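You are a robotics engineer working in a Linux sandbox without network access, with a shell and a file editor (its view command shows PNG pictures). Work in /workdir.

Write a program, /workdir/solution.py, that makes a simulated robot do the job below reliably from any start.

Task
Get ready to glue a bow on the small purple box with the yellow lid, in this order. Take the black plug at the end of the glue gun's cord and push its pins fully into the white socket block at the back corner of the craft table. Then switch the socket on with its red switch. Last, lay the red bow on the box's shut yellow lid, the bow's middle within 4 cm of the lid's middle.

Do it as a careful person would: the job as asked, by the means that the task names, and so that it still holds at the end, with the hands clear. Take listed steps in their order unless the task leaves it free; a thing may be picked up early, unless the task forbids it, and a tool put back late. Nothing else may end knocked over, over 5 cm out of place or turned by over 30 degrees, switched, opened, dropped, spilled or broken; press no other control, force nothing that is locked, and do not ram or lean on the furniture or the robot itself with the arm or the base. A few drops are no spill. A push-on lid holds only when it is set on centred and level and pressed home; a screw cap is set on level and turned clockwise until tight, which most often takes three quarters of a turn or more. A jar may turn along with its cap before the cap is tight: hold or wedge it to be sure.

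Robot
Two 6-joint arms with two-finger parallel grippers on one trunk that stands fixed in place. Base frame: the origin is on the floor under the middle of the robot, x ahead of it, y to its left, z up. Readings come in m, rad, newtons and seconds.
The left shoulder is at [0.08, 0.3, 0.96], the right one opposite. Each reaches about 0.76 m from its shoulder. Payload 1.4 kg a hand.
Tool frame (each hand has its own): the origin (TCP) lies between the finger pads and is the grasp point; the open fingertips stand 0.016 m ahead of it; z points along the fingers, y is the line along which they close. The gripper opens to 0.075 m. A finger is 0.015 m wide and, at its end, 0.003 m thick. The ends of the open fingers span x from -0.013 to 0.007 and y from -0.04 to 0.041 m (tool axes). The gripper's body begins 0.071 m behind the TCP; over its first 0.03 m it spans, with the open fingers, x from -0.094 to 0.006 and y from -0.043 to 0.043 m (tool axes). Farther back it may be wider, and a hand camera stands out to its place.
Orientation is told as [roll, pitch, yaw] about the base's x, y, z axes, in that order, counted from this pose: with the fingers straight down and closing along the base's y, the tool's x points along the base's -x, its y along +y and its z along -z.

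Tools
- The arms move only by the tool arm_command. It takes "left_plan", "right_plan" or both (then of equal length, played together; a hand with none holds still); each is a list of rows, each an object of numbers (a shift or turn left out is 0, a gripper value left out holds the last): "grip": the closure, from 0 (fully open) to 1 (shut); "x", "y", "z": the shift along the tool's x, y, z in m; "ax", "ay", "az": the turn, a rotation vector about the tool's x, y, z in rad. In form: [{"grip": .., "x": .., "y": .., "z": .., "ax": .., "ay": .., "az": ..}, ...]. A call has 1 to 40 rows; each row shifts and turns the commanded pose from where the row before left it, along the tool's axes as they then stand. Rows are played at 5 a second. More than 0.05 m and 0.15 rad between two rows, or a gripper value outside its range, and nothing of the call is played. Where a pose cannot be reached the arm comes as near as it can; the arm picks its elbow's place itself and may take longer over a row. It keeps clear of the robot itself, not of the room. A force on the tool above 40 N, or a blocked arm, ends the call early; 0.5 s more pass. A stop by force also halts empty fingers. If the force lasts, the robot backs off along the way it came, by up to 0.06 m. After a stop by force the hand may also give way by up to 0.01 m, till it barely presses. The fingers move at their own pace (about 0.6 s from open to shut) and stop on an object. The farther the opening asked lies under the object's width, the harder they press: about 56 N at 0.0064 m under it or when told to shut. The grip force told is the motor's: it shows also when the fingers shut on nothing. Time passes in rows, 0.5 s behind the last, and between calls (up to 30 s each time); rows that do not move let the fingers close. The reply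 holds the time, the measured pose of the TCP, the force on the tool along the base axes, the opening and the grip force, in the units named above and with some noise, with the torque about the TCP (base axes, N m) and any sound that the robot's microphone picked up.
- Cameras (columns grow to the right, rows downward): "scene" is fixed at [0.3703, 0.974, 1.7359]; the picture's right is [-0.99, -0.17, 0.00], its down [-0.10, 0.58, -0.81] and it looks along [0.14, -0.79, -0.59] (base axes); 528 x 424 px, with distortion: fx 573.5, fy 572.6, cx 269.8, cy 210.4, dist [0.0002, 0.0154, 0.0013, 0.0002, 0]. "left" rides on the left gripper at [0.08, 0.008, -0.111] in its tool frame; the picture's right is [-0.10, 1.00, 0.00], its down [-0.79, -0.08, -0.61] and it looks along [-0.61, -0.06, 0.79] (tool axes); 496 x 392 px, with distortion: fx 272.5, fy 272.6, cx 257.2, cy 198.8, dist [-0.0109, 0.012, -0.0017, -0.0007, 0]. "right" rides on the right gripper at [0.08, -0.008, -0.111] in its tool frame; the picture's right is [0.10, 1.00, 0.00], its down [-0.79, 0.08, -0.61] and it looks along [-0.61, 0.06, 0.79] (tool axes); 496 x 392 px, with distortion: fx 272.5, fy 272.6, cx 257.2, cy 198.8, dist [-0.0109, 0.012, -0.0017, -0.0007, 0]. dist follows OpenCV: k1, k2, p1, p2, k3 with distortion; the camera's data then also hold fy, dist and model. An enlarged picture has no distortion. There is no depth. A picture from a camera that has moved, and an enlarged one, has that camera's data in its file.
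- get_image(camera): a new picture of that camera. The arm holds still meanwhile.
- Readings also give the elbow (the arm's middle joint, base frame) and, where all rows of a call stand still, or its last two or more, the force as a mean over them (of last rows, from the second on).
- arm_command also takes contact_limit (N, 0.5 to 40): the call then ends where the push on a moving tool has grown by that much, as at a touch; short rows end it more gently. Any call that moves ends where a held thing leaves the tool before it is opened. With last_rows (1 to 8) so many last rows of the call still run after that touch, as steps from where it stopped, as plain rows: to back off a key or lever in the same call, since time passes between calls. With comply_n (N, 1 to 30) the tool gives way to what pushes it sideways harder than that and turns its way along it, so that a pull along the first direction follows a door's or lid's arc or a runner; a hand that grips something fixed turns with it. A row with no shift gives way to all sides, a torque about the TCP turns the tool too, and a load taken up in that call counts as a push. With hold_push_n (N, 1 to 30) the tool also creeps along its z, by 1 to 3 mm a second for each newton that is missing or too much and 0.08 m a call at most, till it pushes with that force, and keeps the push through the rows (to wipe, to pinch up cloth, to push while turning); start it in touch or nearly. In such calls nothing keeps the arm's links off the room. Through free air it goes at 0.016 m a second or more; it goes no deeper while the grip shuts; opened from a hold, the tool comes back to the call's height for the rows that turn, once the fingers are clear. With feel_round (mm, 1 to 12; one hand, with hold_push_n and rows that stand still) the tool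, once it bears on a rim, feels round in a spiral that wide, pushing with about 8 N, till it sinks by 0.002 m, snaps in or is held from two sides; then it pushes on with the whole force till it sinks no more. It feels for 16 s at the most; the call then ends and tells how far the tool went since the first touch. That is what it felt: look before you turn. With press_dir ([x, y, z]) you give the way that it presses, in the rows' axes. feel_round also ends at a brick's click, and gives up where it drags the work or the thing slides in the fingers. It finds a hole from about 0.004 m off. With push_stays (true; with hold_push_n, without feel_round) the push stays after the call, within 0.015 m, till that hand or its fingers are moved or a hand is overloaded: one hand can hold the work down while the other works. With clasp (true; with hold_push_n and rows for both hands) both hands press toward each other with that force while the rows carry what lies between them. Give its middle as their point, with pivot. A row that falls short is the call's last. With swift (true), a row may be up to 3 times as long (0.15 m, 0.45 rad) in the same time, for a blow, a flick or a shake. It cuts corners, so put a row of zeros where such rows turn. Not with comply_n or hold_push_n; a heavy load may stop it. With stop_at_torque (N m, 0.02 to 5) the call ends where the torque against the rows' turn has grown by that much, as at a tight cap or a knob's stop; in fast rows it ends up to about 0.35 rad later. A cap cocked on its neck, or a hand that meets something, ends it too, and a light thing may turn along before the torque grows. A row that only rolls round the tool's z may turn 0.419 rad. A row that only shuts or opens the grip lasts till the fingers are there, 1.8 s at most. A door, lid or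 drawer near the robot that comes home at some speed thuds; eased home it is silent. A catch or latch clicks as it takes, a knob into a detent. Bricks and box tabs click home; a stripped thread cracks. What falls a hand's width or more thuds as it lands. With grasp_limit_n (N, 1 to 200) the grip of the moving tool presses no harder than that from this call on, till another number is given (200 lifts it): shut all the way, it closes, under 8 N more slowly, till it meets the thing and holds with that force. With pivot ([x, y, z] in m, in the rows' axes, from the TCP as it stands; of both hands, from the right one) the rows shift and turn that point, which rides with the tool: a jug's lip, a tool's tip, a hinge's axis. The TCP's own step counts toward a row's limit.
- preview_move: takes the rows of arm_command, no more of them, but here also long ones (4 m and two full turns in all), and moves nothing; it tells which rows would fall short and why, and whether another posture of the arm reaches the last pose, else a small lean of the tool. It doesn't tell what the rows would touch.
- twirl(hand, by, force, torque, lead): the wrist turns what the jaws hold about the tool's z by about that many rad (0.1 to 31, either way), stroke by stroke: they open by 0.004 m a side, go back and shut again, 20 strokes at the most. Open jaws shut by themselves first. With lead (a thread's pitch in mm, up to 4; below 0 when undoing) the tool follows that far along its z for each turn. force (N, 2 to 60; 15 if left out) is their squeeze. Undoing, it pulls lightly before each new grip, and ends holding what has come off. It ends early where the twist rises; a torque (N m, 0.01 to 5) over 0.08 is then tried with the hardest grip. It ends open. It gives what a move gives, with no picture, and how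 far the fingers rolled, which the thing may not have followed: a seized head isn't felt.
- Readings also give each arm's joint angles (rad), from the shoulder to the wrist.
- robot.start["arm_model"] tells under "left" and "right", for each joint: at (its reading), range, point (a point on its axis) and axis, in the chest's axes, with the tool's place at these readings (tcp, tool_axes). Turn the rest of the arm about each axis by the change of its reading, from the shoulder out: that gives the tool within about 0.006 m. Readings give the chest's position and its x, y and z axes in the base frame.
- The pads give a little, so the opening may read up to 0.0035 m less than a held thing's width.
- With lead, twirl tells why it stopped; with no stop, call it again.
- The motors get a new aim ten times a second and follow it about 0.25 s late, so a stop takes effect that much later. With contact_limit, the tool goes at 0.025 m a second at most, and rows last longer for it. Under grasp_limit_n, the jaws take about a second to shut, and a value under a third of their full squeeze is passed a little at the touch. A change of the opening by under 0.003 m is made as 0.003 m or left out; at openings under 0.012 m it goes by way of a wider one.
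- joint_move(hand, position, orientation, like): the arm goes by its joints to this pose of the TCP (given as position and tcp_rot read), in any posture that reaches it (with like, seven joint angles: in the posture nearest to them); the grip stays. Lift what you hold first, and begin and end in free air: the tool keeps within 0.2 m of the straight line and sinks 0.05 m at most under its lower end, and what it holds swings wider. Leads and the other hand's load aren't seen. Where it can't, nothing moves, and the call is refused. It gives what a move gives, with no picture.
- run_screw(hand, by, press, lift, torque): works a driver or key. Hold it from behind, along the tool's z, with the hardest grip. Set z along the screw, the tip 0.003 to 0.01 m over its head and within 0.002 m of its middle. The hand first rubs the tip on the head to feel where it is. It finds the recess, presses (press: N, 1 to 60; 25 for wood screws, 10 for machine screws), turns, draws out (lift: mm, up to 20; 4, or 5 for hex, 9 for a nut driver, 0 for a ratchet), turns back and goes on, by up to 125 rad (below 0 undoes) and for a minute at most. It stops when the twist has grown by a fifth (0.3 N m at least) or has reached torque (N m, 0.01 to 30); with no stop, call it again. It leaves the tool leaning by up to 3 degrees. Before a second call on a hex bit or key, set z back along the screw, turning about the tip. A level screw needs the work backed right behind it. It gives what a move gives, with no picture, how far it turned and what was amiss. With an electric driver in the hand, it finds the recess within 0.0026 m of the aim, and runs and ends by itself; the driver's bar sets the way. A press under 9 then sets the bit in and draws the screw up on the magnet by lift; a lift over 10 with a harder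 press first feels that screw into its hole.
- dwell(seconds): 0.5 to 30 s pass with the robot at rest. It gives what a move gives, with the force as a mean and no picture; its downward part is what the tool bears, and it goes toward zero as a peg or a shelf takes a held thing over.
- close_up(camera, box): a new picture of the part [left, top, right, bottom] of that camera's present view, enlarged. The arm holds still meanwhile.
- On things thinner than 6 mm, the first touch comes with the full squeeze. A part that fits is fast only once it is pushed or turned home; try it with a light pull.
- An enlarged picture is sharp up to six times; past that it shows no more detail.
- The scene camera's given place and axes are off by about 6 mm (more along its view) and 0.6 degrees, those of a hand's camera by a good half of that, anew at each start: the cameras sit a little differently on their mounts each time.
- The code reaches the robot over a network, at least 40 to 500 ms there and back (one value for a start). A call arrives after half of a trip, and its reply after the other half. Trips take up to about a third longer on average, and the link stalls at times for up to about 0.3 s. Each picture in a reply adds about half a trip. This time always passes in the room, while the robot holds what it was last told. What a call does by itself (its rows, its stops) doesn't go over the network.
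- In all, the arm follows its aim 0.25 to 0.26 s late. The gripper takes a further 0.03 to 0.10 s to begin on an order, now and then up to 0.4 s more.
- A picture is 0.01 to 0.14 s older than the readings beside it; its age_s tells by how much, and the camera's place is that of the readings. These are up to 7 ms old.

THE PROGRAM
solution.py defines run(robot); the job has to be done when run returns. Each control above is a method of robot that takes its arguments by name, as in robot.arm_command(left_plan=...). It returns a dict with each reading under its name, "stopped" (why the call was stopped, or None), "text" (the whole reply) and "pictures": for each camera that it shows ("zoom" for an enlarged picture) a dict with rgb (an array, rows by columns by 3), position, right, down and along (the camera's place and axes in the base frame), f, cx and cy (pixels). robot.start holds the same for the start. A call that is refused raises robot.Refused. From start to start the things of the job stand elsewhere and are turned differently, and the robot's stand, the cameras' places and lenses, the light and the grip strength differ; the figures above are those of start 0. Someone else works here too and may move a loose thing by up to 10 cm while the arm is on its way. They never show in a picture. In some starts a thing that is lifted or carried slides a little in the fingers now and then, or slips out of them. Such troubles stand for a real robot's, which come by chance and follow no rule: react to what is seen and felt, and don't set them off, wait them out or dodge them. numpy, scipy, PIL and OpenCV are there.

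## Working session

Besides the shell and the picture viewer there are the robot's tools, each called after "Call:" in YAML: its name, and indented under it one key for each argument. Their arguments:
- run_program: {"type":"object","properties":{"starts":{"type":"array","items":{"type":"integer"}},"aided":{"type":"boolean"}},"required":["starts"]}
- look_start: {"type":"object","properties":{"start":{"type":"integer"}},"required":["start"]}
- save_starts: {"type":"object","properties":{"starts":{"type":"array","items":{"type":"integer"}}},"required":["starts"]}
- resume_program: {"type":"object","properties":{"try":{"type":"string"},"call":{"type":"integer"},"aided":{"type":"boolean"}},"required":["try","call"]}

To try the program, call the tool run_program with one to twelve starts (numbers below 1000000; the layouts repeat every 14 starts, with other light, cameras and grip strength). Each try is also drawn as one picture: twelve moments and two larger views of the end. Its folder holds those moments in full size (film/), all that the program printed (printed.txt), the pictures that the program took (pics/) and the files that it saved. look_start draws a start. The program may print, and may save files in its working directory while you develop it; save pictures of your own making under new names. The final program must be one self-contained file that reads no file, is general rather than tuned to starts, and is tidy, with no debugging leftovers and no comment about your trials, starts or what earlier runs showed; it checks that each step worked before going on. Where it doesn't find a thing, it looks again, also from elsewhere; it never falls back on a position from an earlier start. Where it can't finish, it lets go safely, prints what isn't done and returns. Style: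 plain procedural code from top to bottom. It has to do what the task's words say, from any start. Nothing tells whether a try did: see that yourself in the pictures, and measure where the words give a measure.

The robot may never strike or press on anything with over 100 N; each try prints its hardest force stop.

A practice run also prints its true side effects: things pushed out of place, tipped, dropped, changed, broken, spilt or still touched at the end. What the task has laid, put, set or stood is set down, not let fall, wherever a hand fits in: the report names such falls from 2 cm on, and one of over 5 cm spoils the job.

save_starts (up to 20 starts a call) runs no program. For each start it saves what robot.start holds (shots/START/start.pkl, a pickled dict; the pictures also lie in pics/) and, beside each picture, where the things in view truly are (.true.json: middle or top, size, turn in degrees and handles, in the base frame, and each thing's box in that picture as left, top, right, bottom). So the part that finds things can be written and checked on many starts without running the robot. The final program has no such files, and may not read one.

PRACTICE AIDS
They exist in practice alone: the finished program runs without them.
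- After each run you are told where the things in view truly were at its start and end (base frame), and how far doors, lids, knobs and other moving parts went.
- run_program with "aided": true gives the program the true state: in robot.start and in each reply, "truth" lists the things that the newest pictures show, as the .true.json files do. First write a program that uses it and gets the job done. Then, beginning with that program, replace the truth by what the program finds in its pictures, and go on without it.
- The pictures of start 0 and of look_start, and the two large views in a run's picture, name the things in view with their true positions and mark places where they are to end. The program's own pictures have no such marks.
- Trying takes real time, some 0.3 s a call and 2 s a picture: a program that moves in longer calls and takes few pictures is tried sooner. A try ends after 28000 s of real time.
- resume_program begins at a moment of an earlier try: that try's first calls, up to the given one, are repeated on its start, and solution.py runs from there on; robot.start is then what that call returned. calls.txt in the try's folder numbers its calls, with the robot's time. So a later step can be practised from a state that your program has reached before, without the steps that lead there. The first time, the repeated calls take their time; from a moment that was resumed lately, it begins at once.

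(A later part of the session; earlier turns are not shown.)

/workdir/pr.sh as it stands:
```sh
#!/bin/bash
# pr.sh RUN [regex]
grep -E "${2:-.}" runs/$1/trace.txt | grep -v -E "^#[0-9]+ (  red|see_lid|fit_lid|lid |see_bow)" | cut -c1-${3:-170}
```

```bash
cd /workdir; ./pr.sh 015_start10 . 150 | grep -v " ring " | cut -c1-150 | head -90
```

```text
#13 socket [0.583 0.389 0.802] -3.162 [-2.3 -2.2 -2.1] [0.000 0.000 0.005] [0.58, 0.4, 0.791] -90.0 0 [0.78, 0.802]
#15 see_plug 0.783 0.410 [0.588 -0.043 0.886] 79.772 0.265 [0.523, 0.078, 0.841] -108.0 0 [0.82, 0.863]
#16 see_plug 0.927 0.930 [0.524 0.072 0.850] -18.377 0.185 [0.523, 0.078, 0.841] -108.0 0 [0.82, 0.863]
#20 see_plug 0.949 0.920 [0.523 0.072 0.855] -21.158 3.597 [0.523, 0.078, 0.841] -108.0 0 [0.82, 0.863]
#20 choice -21.158 36
#25 grasp 0.070 0.910 [22.8 -0.3 -72.5] [1.1 2.4 0.2] [0.524 0.072 0.854] [0.523, 0.078, 0.841] -108.0 0 [0.82, 0.863]
#27 grasp 0.035 0.820 [10.3 1.7 -31.5] [-0.114 0.413 0.023] [0.524 0.074 0.854] [0.523, 0.078, 0.841] -108.0 0 [0.82, 0.863]
#29 grasp 0.000 0.850 [-1.0 1.5 1.4] [-0.054 -0.496 0.646] [0.523 0.074 0.853] [0.523, 0.078, 0.841] -108.0 0 [0.82, 0.863]
#30 gap 0.036 50.500
#34 held 0.750 [4.4 -5.7 8.5] [0.1 -6.5 -0.5] -144.000
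#34 tips [-2.0 -10.0 52.9] [-0.4 -5.5 -0.8] true [-4 -10 52.5] yaw -92 tilt 4 lag [-1.9 12.4 -19.9 5.5 -2.5 -0.8]
#36 held 0.740 [4.7 -5.6 8.9] [-0.1 -3.2 -0.4] -150.502
#36 tips [-1.3 -0.3 15.6] [-0.4 -2.3 0.2] true [-2 0 16.5] yaw -90 tilt 1 lag [-2.4 9.7 -12.3 2.4 4.9 -1.5]
#38 held 0.760 [4.7 -5.6 8.9] [-0.029 -0.026 -0.563] -153.721
#38 tips [-1.7 0.4 10.7] [-0.2 -1.6 -0.0] true [-2 1 11.5] yaw -90 tilt 0 lag [0.2 9.2 -11.8 4.7 8.2 -4.3]
#40 held 0.750 [4.7 -5.6 8.8] [-0.106 0.080 -0.389] -153.747
#40 tips [-2.7 0.8 8.7] [-0.255 -0.857 0.287] true [-3 1 8.5] yaw -90 tilt 0 lag [2.0 12.4 -14.6 5.4 11.5 -3.6]
#42 held 0.730 [4.7 -5.6 8.8] [-0.115 -0.001 -0.386] -153.666
#42 tips [-1.4 3.5 5.4] [0.232 -0.487 0.473] true [-2 4 5.5] yaw -90 tilt 1 lag [0.3 4.4 1.5 -4.4 1.9 -5.3]
#44 held 0.760 [4.7 -5.6 8.7] [-0.096 0.063 -0.406] -153.667
#44 tips [-1.0 3.1 5.4] [0.240 -0.329 0.370] true [-1 3 5.5] yaw -90 tilt 1 lag [3.7 5.0 -2.2 4.6 2.0 -3.6]
#46 held 0.730 [4.6 -5.6 8.9] [-0.091 -0.159 -0.379] -153.604
#46 tips [-2.9 1.3 4.8] [0.303 0.066 0.368] true [-3 1 5.5] yaw -90 tilt 1 lag [5.5 3.4 1.0 -3.5 3.0 -1.2]
#48 held 0.740 [4.6 -5.6 8.9] [-0.098 -0.019 -0.413] -153.763
#48 tips [-2.8 0.2 4.7] [0.243 0.227 0.313] true [-3 0 4.5] yaw -90 tilt 1 lag [5.2 4.7 -2.0 -2.6 0.5 -1.7]
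#50 held 0.740 [4.7 -5.6 8.7] [-0.087 0.188 -0.409] -153.781
#50 tips [-2.0 -1.0 4.5] [0.381 0.046 0.306] true [-2 -1 4.5] yaw -90 tilt 1 lag [2.6 9.7 -0.6 -7.4 -2.0 -3.6]
#52 held 0.700 [4.7 -5.6 8.8] [-0.116 -0.142 -0.328] -153.593
#52 tips [-2.3 -1.2 2.1] [0.102 0.047 0.650] true [-2 -1 2.5] yaw -90 tilt 1 lag [0.1 5.5 -0.2 -8.8 -7.0 -6.3]
#54 held 0.750 [4.6 -5.6 8.9] [-0.080 -0.002 -0.435] -153.734
#54 tips [-0.6 -3.0 0.5] [-0.386 -0.071 0.192] true [-1 -3 1.5] yaw -91 tilt 1 lag [2.5 0.2 5.1 -10.8 3.3 -1.8]
#56 held 0.720 [4.7 -5.6 8.8] [-0.149 0.041 -0.368] -153.735
#56 tips [-0.6 -2.8 -0.0] [-0.340 0.048 0.051] true [-1 -3 0.5] yaw -91 tilt 1 lag [0.2 5.9 1.4 -12.5 3.4 -2.0]
#58 held 0.750 [4.7 -5.6 8.7] [-0.025 0.095 -0.414] -153.694
#58 tips [2.9 -1.2 -0.3] [-0.024 -0.656 -0.057] true [2 -1 0.5] yaw -91 tilt 0 lag [-2.0 7.5 4.4 -5.0 0.9 -3.1]
#60 held 0.730 [4.5 -5.6 9.0] [-0.130 -0.320 -0.457] -153.600
#60 tips [3.0 -1.0 -1.0] [0.017 -0.664 -0.435] true [2 -1 -0.5] yaw -91 tilt 0 lag [-2.2 13.0 0.5 -3.8 1.3 -3.4]
#62 held 0.710 [4.6 -5.6 8.9] [-0.118 0.145 -0.373] -153.919
#62 tips [3.0 -1.0 -1.1] [0.046 -0.704 -0.462] true [2 -1 -0.5] yaw -91 tilt 0 lag [-3.1 17.0 2.6 -9.0 1.0 -4.2]
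#64 held 0.710 [4.6 -5.6 8.8] [-0.115 0.019 -0.386] -153.774
#64 tips [3.2 -1.0 -1.2] [-0.074 -0.878 -0.640] true [2 -1 -0.5] yaw -91 tilt 0 lag [-4.2 21.1 4.5 -14.2 0.6 -5.2]
#66 held 0.710 [4.6 -5.6 8.9] [-0.095 -0.021 -0.373] -153.754
#66 tips [3.3 -1.0 -1.3] [0.190 -0.875 -0.691] true [2 -1 -0.5] yaw -91 tilt 0 lag [-4.8 25.3 6.3 -19.4 0.6 -7.5]
#68 held 0.720 [4.6 -5.6 8.9] [-0.107 -0.003 -0.404] -153.775
#68 tips [3.1 -1.0 -1.1] [0.086 -0.609 -0.815] true [2 -1 -0.5] yaw -91 tilt 0 lag [-6.0 29.0 9.1 -25.0 0.1 -8.5]
#70 held 0.720 [4.5 -5.6 8.9] [-0.117 -0.061 -0.422] -153.777
#70 tips [2.9 -1.0 -0.9] [0.047 -0.595 -0.896] true [2 -1 -0.5] yaw -91 tilt 0 lag [-6.6 33.1 10.7 -30.2 1.9 -9.1]
#72 held 0.720 [4.6 -5.6 8.8] [-0.105 0.099 -0.361] -153.838
#72 tips [3.0 -1.0 -1.0] [-0.004 -0.791 -0.881] true [2 -1 -0.5] yaw -91 tilt 0 lag [-7.2 38.8 9.0 -32.4 1.9 -9.6]
#74 held 0.720 [4.6 -5.6 8.9] [-0.087 -0.012 -0.397] -153.738
#74 tips [3.0 -1.0 -1.0] [-0.040 -0.727 -0.952] true [2 -1 -0.5] yaw -91 tilt 0 lag [-7.8 44.7 7.1 -33.7 2.2 -10.3]
#76 held 0.730 [4.6 -5.6 8.9] [-0.079 0.011 -0.409] -153.750
#76 tips [2.9 -1.0 -0.9] [-0.234 -0.782 -0.901] true [2 -1 -0.5] yaw -91 tilt 0 lag [-7.8 47.9 11.2 -40.3 3.2 -10.3]
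#78 held 0.730 [4.5 -5.7 9.0] [-0.089 -0.045 -0.450] -153.738
#78 tips [3.0 -1.0 -1.1] [-0.300 -0.622 -1.067] true [2 -1 -0.5] yaw -91 tilt 0 lag [-7.9 50.9 15.4 -47.2 6.2 -10.4]
#80 held 0.720 [4.6 -5.6 8.9] [-0.092 0.086 -0.413] -153.782
#80 tips [2.9 -0.9 -1.0] [-0.219 -0.657 -1.056] true [2 -1 -0.5] yaw -91 tilt 1 lag [-9.3 55.2 16.9 -51.8 3.8 -13.4]
#83 held 0.770 [4.7 -5.6 8.7] [-0.078 0.135 -0.369] -153.695
#83 tips [-6.4 0.2 16.9] [-0.272 0.822 -0.026] true [-6 0 17.5] yaw -90 tilt 2 lag [-4.1 -23.5 -1.2 1.3 4.8 7.6]
#85 held 0.720 [4.7 -5.6 8.8] [-0.036 0.047 -0.422] -153.555
#85 tips [-3.9 0.8 17.8] [-0.206 0.360 -0.027] true [-3 1 17.5] yaw -90 tilt 1 lag [-2.0 -16.0 6.3 -9.4 7.9 10.3]
#87 held 0.750 [4.7 -5.7 8.9] [-0.037 -0.054 -0.430] -153.497
#87 tips [-1.4 1.3 17.4] [-0.062 -0.447 -0.036] true [-1 1 18.5] yaw -90 tilt 1 lag [-0.6 -10.5 14.4 -15.0 9.4 11.0]
#89 held 0.740 [4.7 -5.8 9.0] [-0.037 0.171 -0.378] -153.515
#89 tips [-2.5 1.0 11.0] [-0.044 -0.136 0.054] true [-3 1 12.5] yaw -90 tilt 1 lag [1.2 -3.4 -2.9 1.0 11.5 12.9]
#91 held 0.670 [4.7 -6.1 9.7] [0.037 0.094 -0.430] -153.241
#91 tips [-1.8 2.1 8.8] [0.378 -0.058 0.273] true [-3 2 12.5] yaw -90 tilt 1 lag [0.8 -0.0 2.3 -4.7 5.7 10.4]
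#93 held 0.680 [5.8 -6.9 9.7] [-0.1 3.1 -0.7] -152.838
#93 tips [-3.3 1.1 1.1] [0.4 2.8 0.1] true [-4 2 9.5] yaw -90 tilt 1 lag [0.9 0.7 1.6 -3.4 2.9 7.0]
#95 held 0.460 [9.8 -9.6 13.6] [0.024 -0.917 -0.610] -148.885
#95 tips [1.0 -0.1 -21.4] [1.1 1.6 0.2] true [-4 2 9.5] yaw -90 tilt 1 lag [2.1 6.2 -0.1 -6.2 3.6 6.1]
#97 held 0.070 [10.9 -22.3 43.4] [0.2 1.3 0.2] -147.158
#97 tips [-13.3 -2.7 -50.3] [0.9 3.1 0.2] true [-10 0 1.5] yaw -90 tilt 3 lag [1.1 -10.3 -6.3 -10.9 -0.5 1.5]
#98 stop left stopped in row 8 (left hand): the arm was blocked; the commanded pose is now the measured one
#98 pressed 35 False
#99 stop left stopped in row 8 (left hand): the arm was blocked; the commanded pose is now the measured one
#99 pressed 38 False
#104 in socket 0.070 [-1.1 -8.4 22.9] [12.7 -10.2 14.1] [0.566, 0.399, 0.821] -80.0 28 [0.793, 0.85]
#106 see_plug 0.783 0.420 [0.574 -0.028 0.926] -100.792 1.497 [0.566, 0.399, 0.821] -80.0 28 [0.793, 0.85]
#107 see_plug 0.793 0.040 [0.104 0.313 0.853] 86.051 0.152 [0.566, 0.399, 0.821] -80.0 28 [0.793, 0.85]
#115 see_plug 0.510 0.000 [0.127 -0.008 0.864] -90.000 0.000 [0.566, 0.399, 0.821] -80.0 28 [0.793, 0.85]
#116 see_plug 0.865 0.020 [0.412 -0.277 0.867] 39.053 1.489 [0.566, 0.399, 0.821] -80.0 28 [0.793, 0.85]
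#119 see_plug 0.815 0.040 [0.429 0.289 0.875] -11.355 1.626 [0.566, 0.399, 0.821] -80.0 28 [0.793, 0.85]
#121 see_plug 0.801 0.410 [0.587 -0.042 0.888] 79.837 0.419 [0.566, 0.399, 0.821] -80.0 28 [0.793, 0.85]
```

```bash
cd /workdir && for s in 2 3 5 7; do echo "== $s"; ./pr.sh 015_start$s "stop|text|pressed|in socket|rocker|poke|laid|choice|see_plug|bow grasp" 130; done; echo == 4; ./pr.sh 015_start4 . 120 | grep -v -E " (ring|held) " | awk '{print}' | cut -c1-110 | head -120
```

```text
== 2
#15 see_plug 0.782 0.440 [0.289 0.333 0.909] 6.459 1.873 [0.391, 0.03, 0.841] -28.0 3 [0.819, 0.864]
#16 see_plug 0.905 0.910 [0.379 0.032 0.854] 61.685 5.502 [0.391, 0.03, 0.841] -28.0 3 [0.819, 0.864]
#20 see_plug 0.777 0.850 [0.392 0.016 0.854] 61.797 6.828 [0.391, 0.03, 0.841] -28.0 3 [0.819, 0.864]
#22 see_plug 0.895 0.890 [0.392 0.017 0.855] 61.889 6.792 [0.391, 0.03, 0.841] -28.0 3 [0.819, 0.864]
#22 choice -118.111 36
#61    text: ['heard: snap']
#61 stop left stopped in row 13 (left hand): the arm was blocked; the commanded pose is now the measured one
#61 pressed 35 True
#66 in socket 0.940 [0.0 0.0 11.7] [0.3 -0.0 11.4] [0.63, 0.35, 0.805] 90.0 0 [0.783, 0.826]
#68 rocker [-18.4 25.7 -16.3 5.4] raised 6.423 [0.63, 0.282, 0.803] -10.9
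#77    text: ['heard: click']
#81 poke [3.3 0.0 -3.6]
#85 rocker [-13.1 21.6 -13.6 8.1] raised -1.052 [0.63, 0.282, 0.803] 11.0
#91 laid None False
#96 bow grasp -6.937 0 15
#142 laid [-7.0 4.2 7.0] True
== 3
#15 see_plug 0.878 0.960 [0.436 0.156 0.859] 62.716 0.670 [0.435, 0.149, 0.841] -28.0 0 [0.82, 0.863]
#19 see_plug 0.895 0.950 [0.439 0.153 0.853] 60.272 1.942 [0.435, 0.149, 0.841] -28.0 0 [0.82, 0.863]
#19 choice 60.272 39
#60 stop left stopped in row 9 (left hand): the arm was blocked; the commanded pose is now the measured one
#60 pressed 35 False
#61    text: ['heard: snap']
#61 stop left stopped in row 10 (left hand): the force on the tool passed its limit at 40 N (the readings are from after the stop)
#61 pressed 38 True
#66 in socket 0.880 [0.0 0.3 12.5] [0.3 0.3 12.2] [0.63, 0.35, 0.805] -90.0 1 [0.783, 0.827]
#68 rocker [-15.3 29.2 -9.5 12.3] raised 6.667 [0.63, 0.282, 0.803] -11.0
#78    text: ['heard: click']
#82 poke [4.6 -0.1 -2.1]
#86 rocker [-11.8 22.7 -8.9 12.7] raised -1.270 [0.63, 0.282, 0.803] 11.0
#92 laid None False
#99 bow grasp -264.356 0 15
#112 laid None False
#117 bow grasp -81.571 0 15
#156 laid [1.5 -5.1 7.0] True
== 5
#15 see_plug 0.903 0.940 [0.439 0.138 0.857] -108.135 0.969 [0.445, 0.138, 0.841] 163.0 3 [0.819, 0.864]
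#19 see_plug 0.911 0.940 [0.445 0.142 0.852] -109.434 3.372 [0.445, 0.138, 0.841] 163.0 3 [0.819, 0.864]
#19 choice -109.434 36
#58    text: ['heard: snap']
#58 stop left stopped in row 8 (left hand): the force on the tool passed its limit at 40 N (the readings are from after the stop);
#58 pressed 35 True
#63 in socket 0.910 [0.0 0.1 12.4] [0.1 0.1 12.3] [0.63, 0.35, 0.805] -90.0 1 [0.783, 0.827]
#65 rocker [-16.1 28.3 -9.7 12.1] raised 6.668 [0.63, 0.282, 0.803] -11.0
#75 poke [0.349 -0.528 -0.675]
#79 rocker [-15.4 29.2 -8.9 13.0] raised 6.820 [0.63, 0.282, 0.803] -11.0
#89 poke [-2.1 -0.0 -1.1]
#93 rocker [-15.0 29.6 -10.0 12.0] raised 6.893 [0.63, 0.282, 0.803] -11.0
#103 poke [-0.6 -0.2 -1.4]
#107 rocker [-15.4 29.2 -10.2 11.7] raised 6.803 [0.63, 0.282, 0.803] -11.0
#117 poke [-0.229 0.530 -0.175]
#118    text: ['heard: click']
#121 rocker [-12.0 22.6 -10.0 11.6] raised -1.206 [0.63, 0.282, 0.803] 11.0
#127 laid None False
#132 bow grasp 49.056 0 15
#167 laid [-8.6 1.5 7.0] True
== 7
#15 see_plug 0.805 0.070 [0.060 -0.023 0.780] -82.556 0.956 [0.535, 0.14, 0.841] 154.0 1 [0.82, 0.863]
#16 see_plug 0.917 0.940 [0.523 0.146 0.865] -116.969 1.268 [0.535, 0.14, 0.841] 154.0 1 [0.82, 0.863]
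#20 see_plug 0.807 0.930 [0.538 0.142 0.852] -115.065 2.580 [0.535, 0.14, 0.841] 154.0 1 [0.82, 0.863]
#20 choice 64.935 48
#58    text: ['heard: snap']
#58 stop left stopped in row 12 (left hand): the arm was blocked; the commanded pose is now the measured one
#58 pressed 35 True
#63 in socket 0.870 [0.0 0.0 12.0] [-0.5 0.0 12.3] [0.68, 0.4, 0.805] 90.0 0 [0.783, 0.827]
#65 rocker [-23.7 26.0 -10.5 11.3] raised 7.403 [0.68, 0.332, 0.803] -11.0
#73    text: ['heard: click']
#77 poke [3.1 0.8 -3.6]
#81 rocker [-17.4 17.7 -10.3 11.8] raised -0.537 [0.68, 0.332, 0.803] 11.0
#87 laid None False
#92 bow grasp -47.337 0 15
#103 laid None False
#108 bow grasp -49.714 0 15
#153 laid [5.2 -9.9 7.0] True
== 4
#13 socket [0.688 0.400 0.802] -0.006 [-0.8 1.2 -0.9] [0.000 0.000 -0.005] [0.68, 0.4, 0.791] -90.0 0 [0.78, 0
#15 see_plug 0.855 0.670 [0.484 0.120 0.859] 164.955 0.745 [0.479, 0.118, 0.841] 74.0 0 [0.82, 0.863]
#19 see_plug 0.876 0.780 [0.484 0.113 0.852] 164.838 3.008 [0.479, 0.118, 0.841] 74.0 0 [0.82, 0.863]
#19 choice -15.162 45
#23 grasp 0.070 0.880 [25.9 -0.3 -56.3] [-0.429 0.515 -0.037] [0.482 0.112 0.855] [0.479, 0.118, 0.841] 74.0 0
#25 grasp 0.035 0.900 [13.1 2.9 -29.7] [-0.287 -0.773 0.093] [0.483 0.114 0.855] [0.479, 0.118, 0.841] 74.0 0 
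#27 grasp 0.000 0.860 [0.8 0.7 4.3] [-0.064 -0.518 -0.258] [0.482 0.115 0.854] [0.479, 0.118, 0.841] 74.0 0 [0
#29 grasp 0.000 0.830 [1.2 0.7 5.0] [-0.199 -0.718 -0.186] [0.482 0.116 0.855] [0.479, 0.118, 0.841] 74.0 0 [0
#31 grasp 0.000 0.840 [2.8 -1.3 5.6] [-0.4 -1.4 -0.1] [0.482 0.115 0.855] [0.479, 0.118, 0.841] 74.0 0 [0.82, 
#33 grasp 0.000 0.800 [0.5 -0.6 2.8] [-0.451 -1.063 0.174] [0.482 0.115 0.855] [0.479, 0.118, 0.841] 74.0 0 [0
#35 grasp 0.000 0.830 [0.7 -0.4 2.3] [-0.6 -1.3 0.3] [0.482 0.115 0.855] [0.479, 0.118, 0.841] 74.0 0 [0.82, 0
#37 grasp 0.000 0.830 [-0.406 -0.515 0.740] [-0.6 -1.3 0.4] [0.482 0.115 0.855] [0.479, 0.118, 0.841] 74.0 0 [
#38 gap 0.035 57.600
#42 tips [-0.6 -1.8 50.5] [0.2 5.4 0.1] true [2 -2 52.5] yaw 89 tilt 0 lag [-4.9 7.5 -3.0 -5.5 -8.1 -8.4]
#44 tips [-3.5 -0.7 14.8] [0.089 1.130 -0.343] true [-2 -1 16.5] yaw 89 tilt 4 lag [-3.3 -24.3 11.2 -16.9 -4.0
#46 tips [-5.8 0.8 16.8] [-0.2 -3.0 -1.6] true [-2 0 16.5] yaw 89 tilt 4 lag [-2.9 -15.2 13.2 -28.8 -3.8 2.5]
#48 tips [0.9 1.6 16.3] [0.1 -5.7 -0.2] true [-1 2 16.5] yaw 90 tilt 4 lag [-0.4 6.6 -17.7 -3.1 0.9 -1.2]
#50 tips [0.3 2.5 17.4] [0.1 -4.5 0.1] true [-2 2 17.5] yaw 90 tilt 3 lag [2.6 11.8 -11.6 -0.5 6.0 -1.8]
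#52 tips [-3.8 1.1 11.7] [0.1 -2.6 0.2] true [-5 1 12.5] yaw 90 tilt 1 lag [2.4 11.9 -12.7 -3.5 2.2 -3.7]
#54 tips [-2.9 0.3 6.9] [-0.0 -1.7 0.6] true [-4 0 7.5] yaw 90 tilt 1 lag [2.5 10.2 -8.2 -5.7 1.5 -4.8]
#56 tips [-2.4 0.6 3.7] [-0.0 -1.6 0.1] true [-4 1 4.5] yaw 90 tilt 0 lag [3.2 13.6 -16.4 3.5 1.0 -4.0]
#58 tips [-2.5 -0.0 0.8] [-0.011 -0.714 0.212] true [-3 0 1.5] yaw 90 tilt 1 lag [2.8 8.0 -3.4 -9.4 2.3 -4.5]
#60 tips [-1.118 0.043 0.149] [0.174 -0.933 0.415] true [-2 0 0.5] yaw 90 tilt 0 lag [3.5 11.1 -4.5 -6.5 4.1 -
#62 tips [-1.076 -0.684 -0.983] [0.129 -0.805 0.458] true [-2 -1 -0.5] yaw 90 tilt 0 lag [2.6 13.0 -2.0 -12.3 
#64 tips [0.9 -0.4 -2.5] [0.1 -1.3 0.4] true [0 0 -1.5] yaw 90 tilt 0 lag [2.5 15.3 -5.7 -4.4 3.4 -3.7]
#66 tips [1.2 -0.2 -4.6] [0.3 -1.3 0.3] true [0 0 -3.5] yaw 90 tilt 0 lag [1.4 15.7 -6.8 -2.6 0.9 -5.3]
#68 tips [2.3 -0.3 -14.3] [0.062 -1.134 0.176] true [0 0 -13.5] yaw 90 tilt 0 lag [0.2 -13.7 -5.8 17.6 -1.2 -1
#69    text: ['heard: snap']
#69 stop left stopped in row 12 (left hand): the arm was blocked; the commanded pose is now the measured one
#69 pressed 35 True
#74 in socket 0.880 [-0.0 -0.2 11.7] [-0.4 -0.1 12.0] [0.68, 0.4, 0.805] 90.0 0 [0.783, 0.826]
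#76 rocker [-19.0 29.5 -13.0 9.0] raised 7.480 [0.68, 0.332, 0.803] -11.0
#85    text: ['heard: click']
#89 poke [5.1 -0.0 -2.9]
#93 rocker [-14.0 21.5 -9.5 12.5] raised -0.340 [0.68, 0.332, 0.803] 11.0
#99 laid None False
#104 bow grasp -45.404 10 35
#109 bow error [7.6 -3.5 -65.9]
#111 bow error [4.8 -3.4 -30.0]
#117 touched [0.624 -0.231 0.826] [0.627 -0.230 0.827]
#118 bow error [-4.4 8.3 -0.1]
#125 touched [0.619 -0.222 0.829] [0.619 -0.223 0.827]
#126 bow error [-13.7 15.0 -0.0]
#133 touched [0.604 -0.207 0.829] [0.605 -0.207 0.827]
#134 bow error [-14.7 13.3 -0.0]
#135 gap 0.000 0.100
#141 laid None False
#146 bow grasp -45.527 10 35
#151 bow error [11.3 -3.8 -64.2]
#153 bow error [4.9 -3.1 -30.4]
#162 touched [0.629 -0.231 0.826] [0.629 -0.231 0.827]
#163 bow error [-9.6 7.9 0.0]
#170 touched [0.621 -0.222 0.830] [0.620 -0.223 0.827]
#171 bow error [-17.7 16.1 -0.0]
#178 touched [0.603 -0.205 0.829] [0.603 -0.206 0.827]
#179 bow error [-15.1 12.4 -0.0]
#180 gap 0.000 0.100
#186 laid None False
#191 bow grasp -45.096 10 35
#196 bow error [12.4 -3.5 -65.4]
#198 bow error [8.6 -4.1 -20.5]
#204 touched [0.627 -0.232 0.826] [0.629 -0.231 0.827]
#205 bow error [-7.2 8.7 -0.0]
#212 touched [0.621 -0.223 0.832] [0.620 -0.223 0.827]
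#213 bow error [-19.7 18.3 0.0]
#220 touched [0.600 -0.204 0.827] [0.601 -0.204 0.827]
#221 bow error [-12.0 10.7 -0.0]
#222 gap 0.000 0.000
#228 laid None False
#233 bow grasp -45.490 10 35
#238 bow error [11.1 -2.6 -65.7]
#240 bow error [4.3 -3.8 -30.2]
#246 touched [0.623 -0.231 0.826] [0.628 -0.230 0.827]
#247 bow error [-3.1 8.0 -0.1]
#254 touched [0.619 -0.222 0.826] [0.620 -0.223 0.827]
#255 bow error [-12.6 8.4 -0.0]
#267 touched [0.606 -0.214 0.816] [0.606 -0.214 0.827]
#268 bow error [4.1 -4.9 0.0]
#269 gap 0.016 15.500
#287 laid [9.7 -13.6 7.0] True
```

```bash
cd /workdir && wc -l src/*.py
```

```text
   71 src/00_head.py
  239 src/10_arms.py
  150 src/20_pics.py
  119 src/30_socket.py
  120 src/40_plug.py
  217 src/50_plugin.py
   32 src/60_switch.py
  226 src/70_bow.py
   27 src/90_run.py
   69 src/dev.py
 1270 total
```

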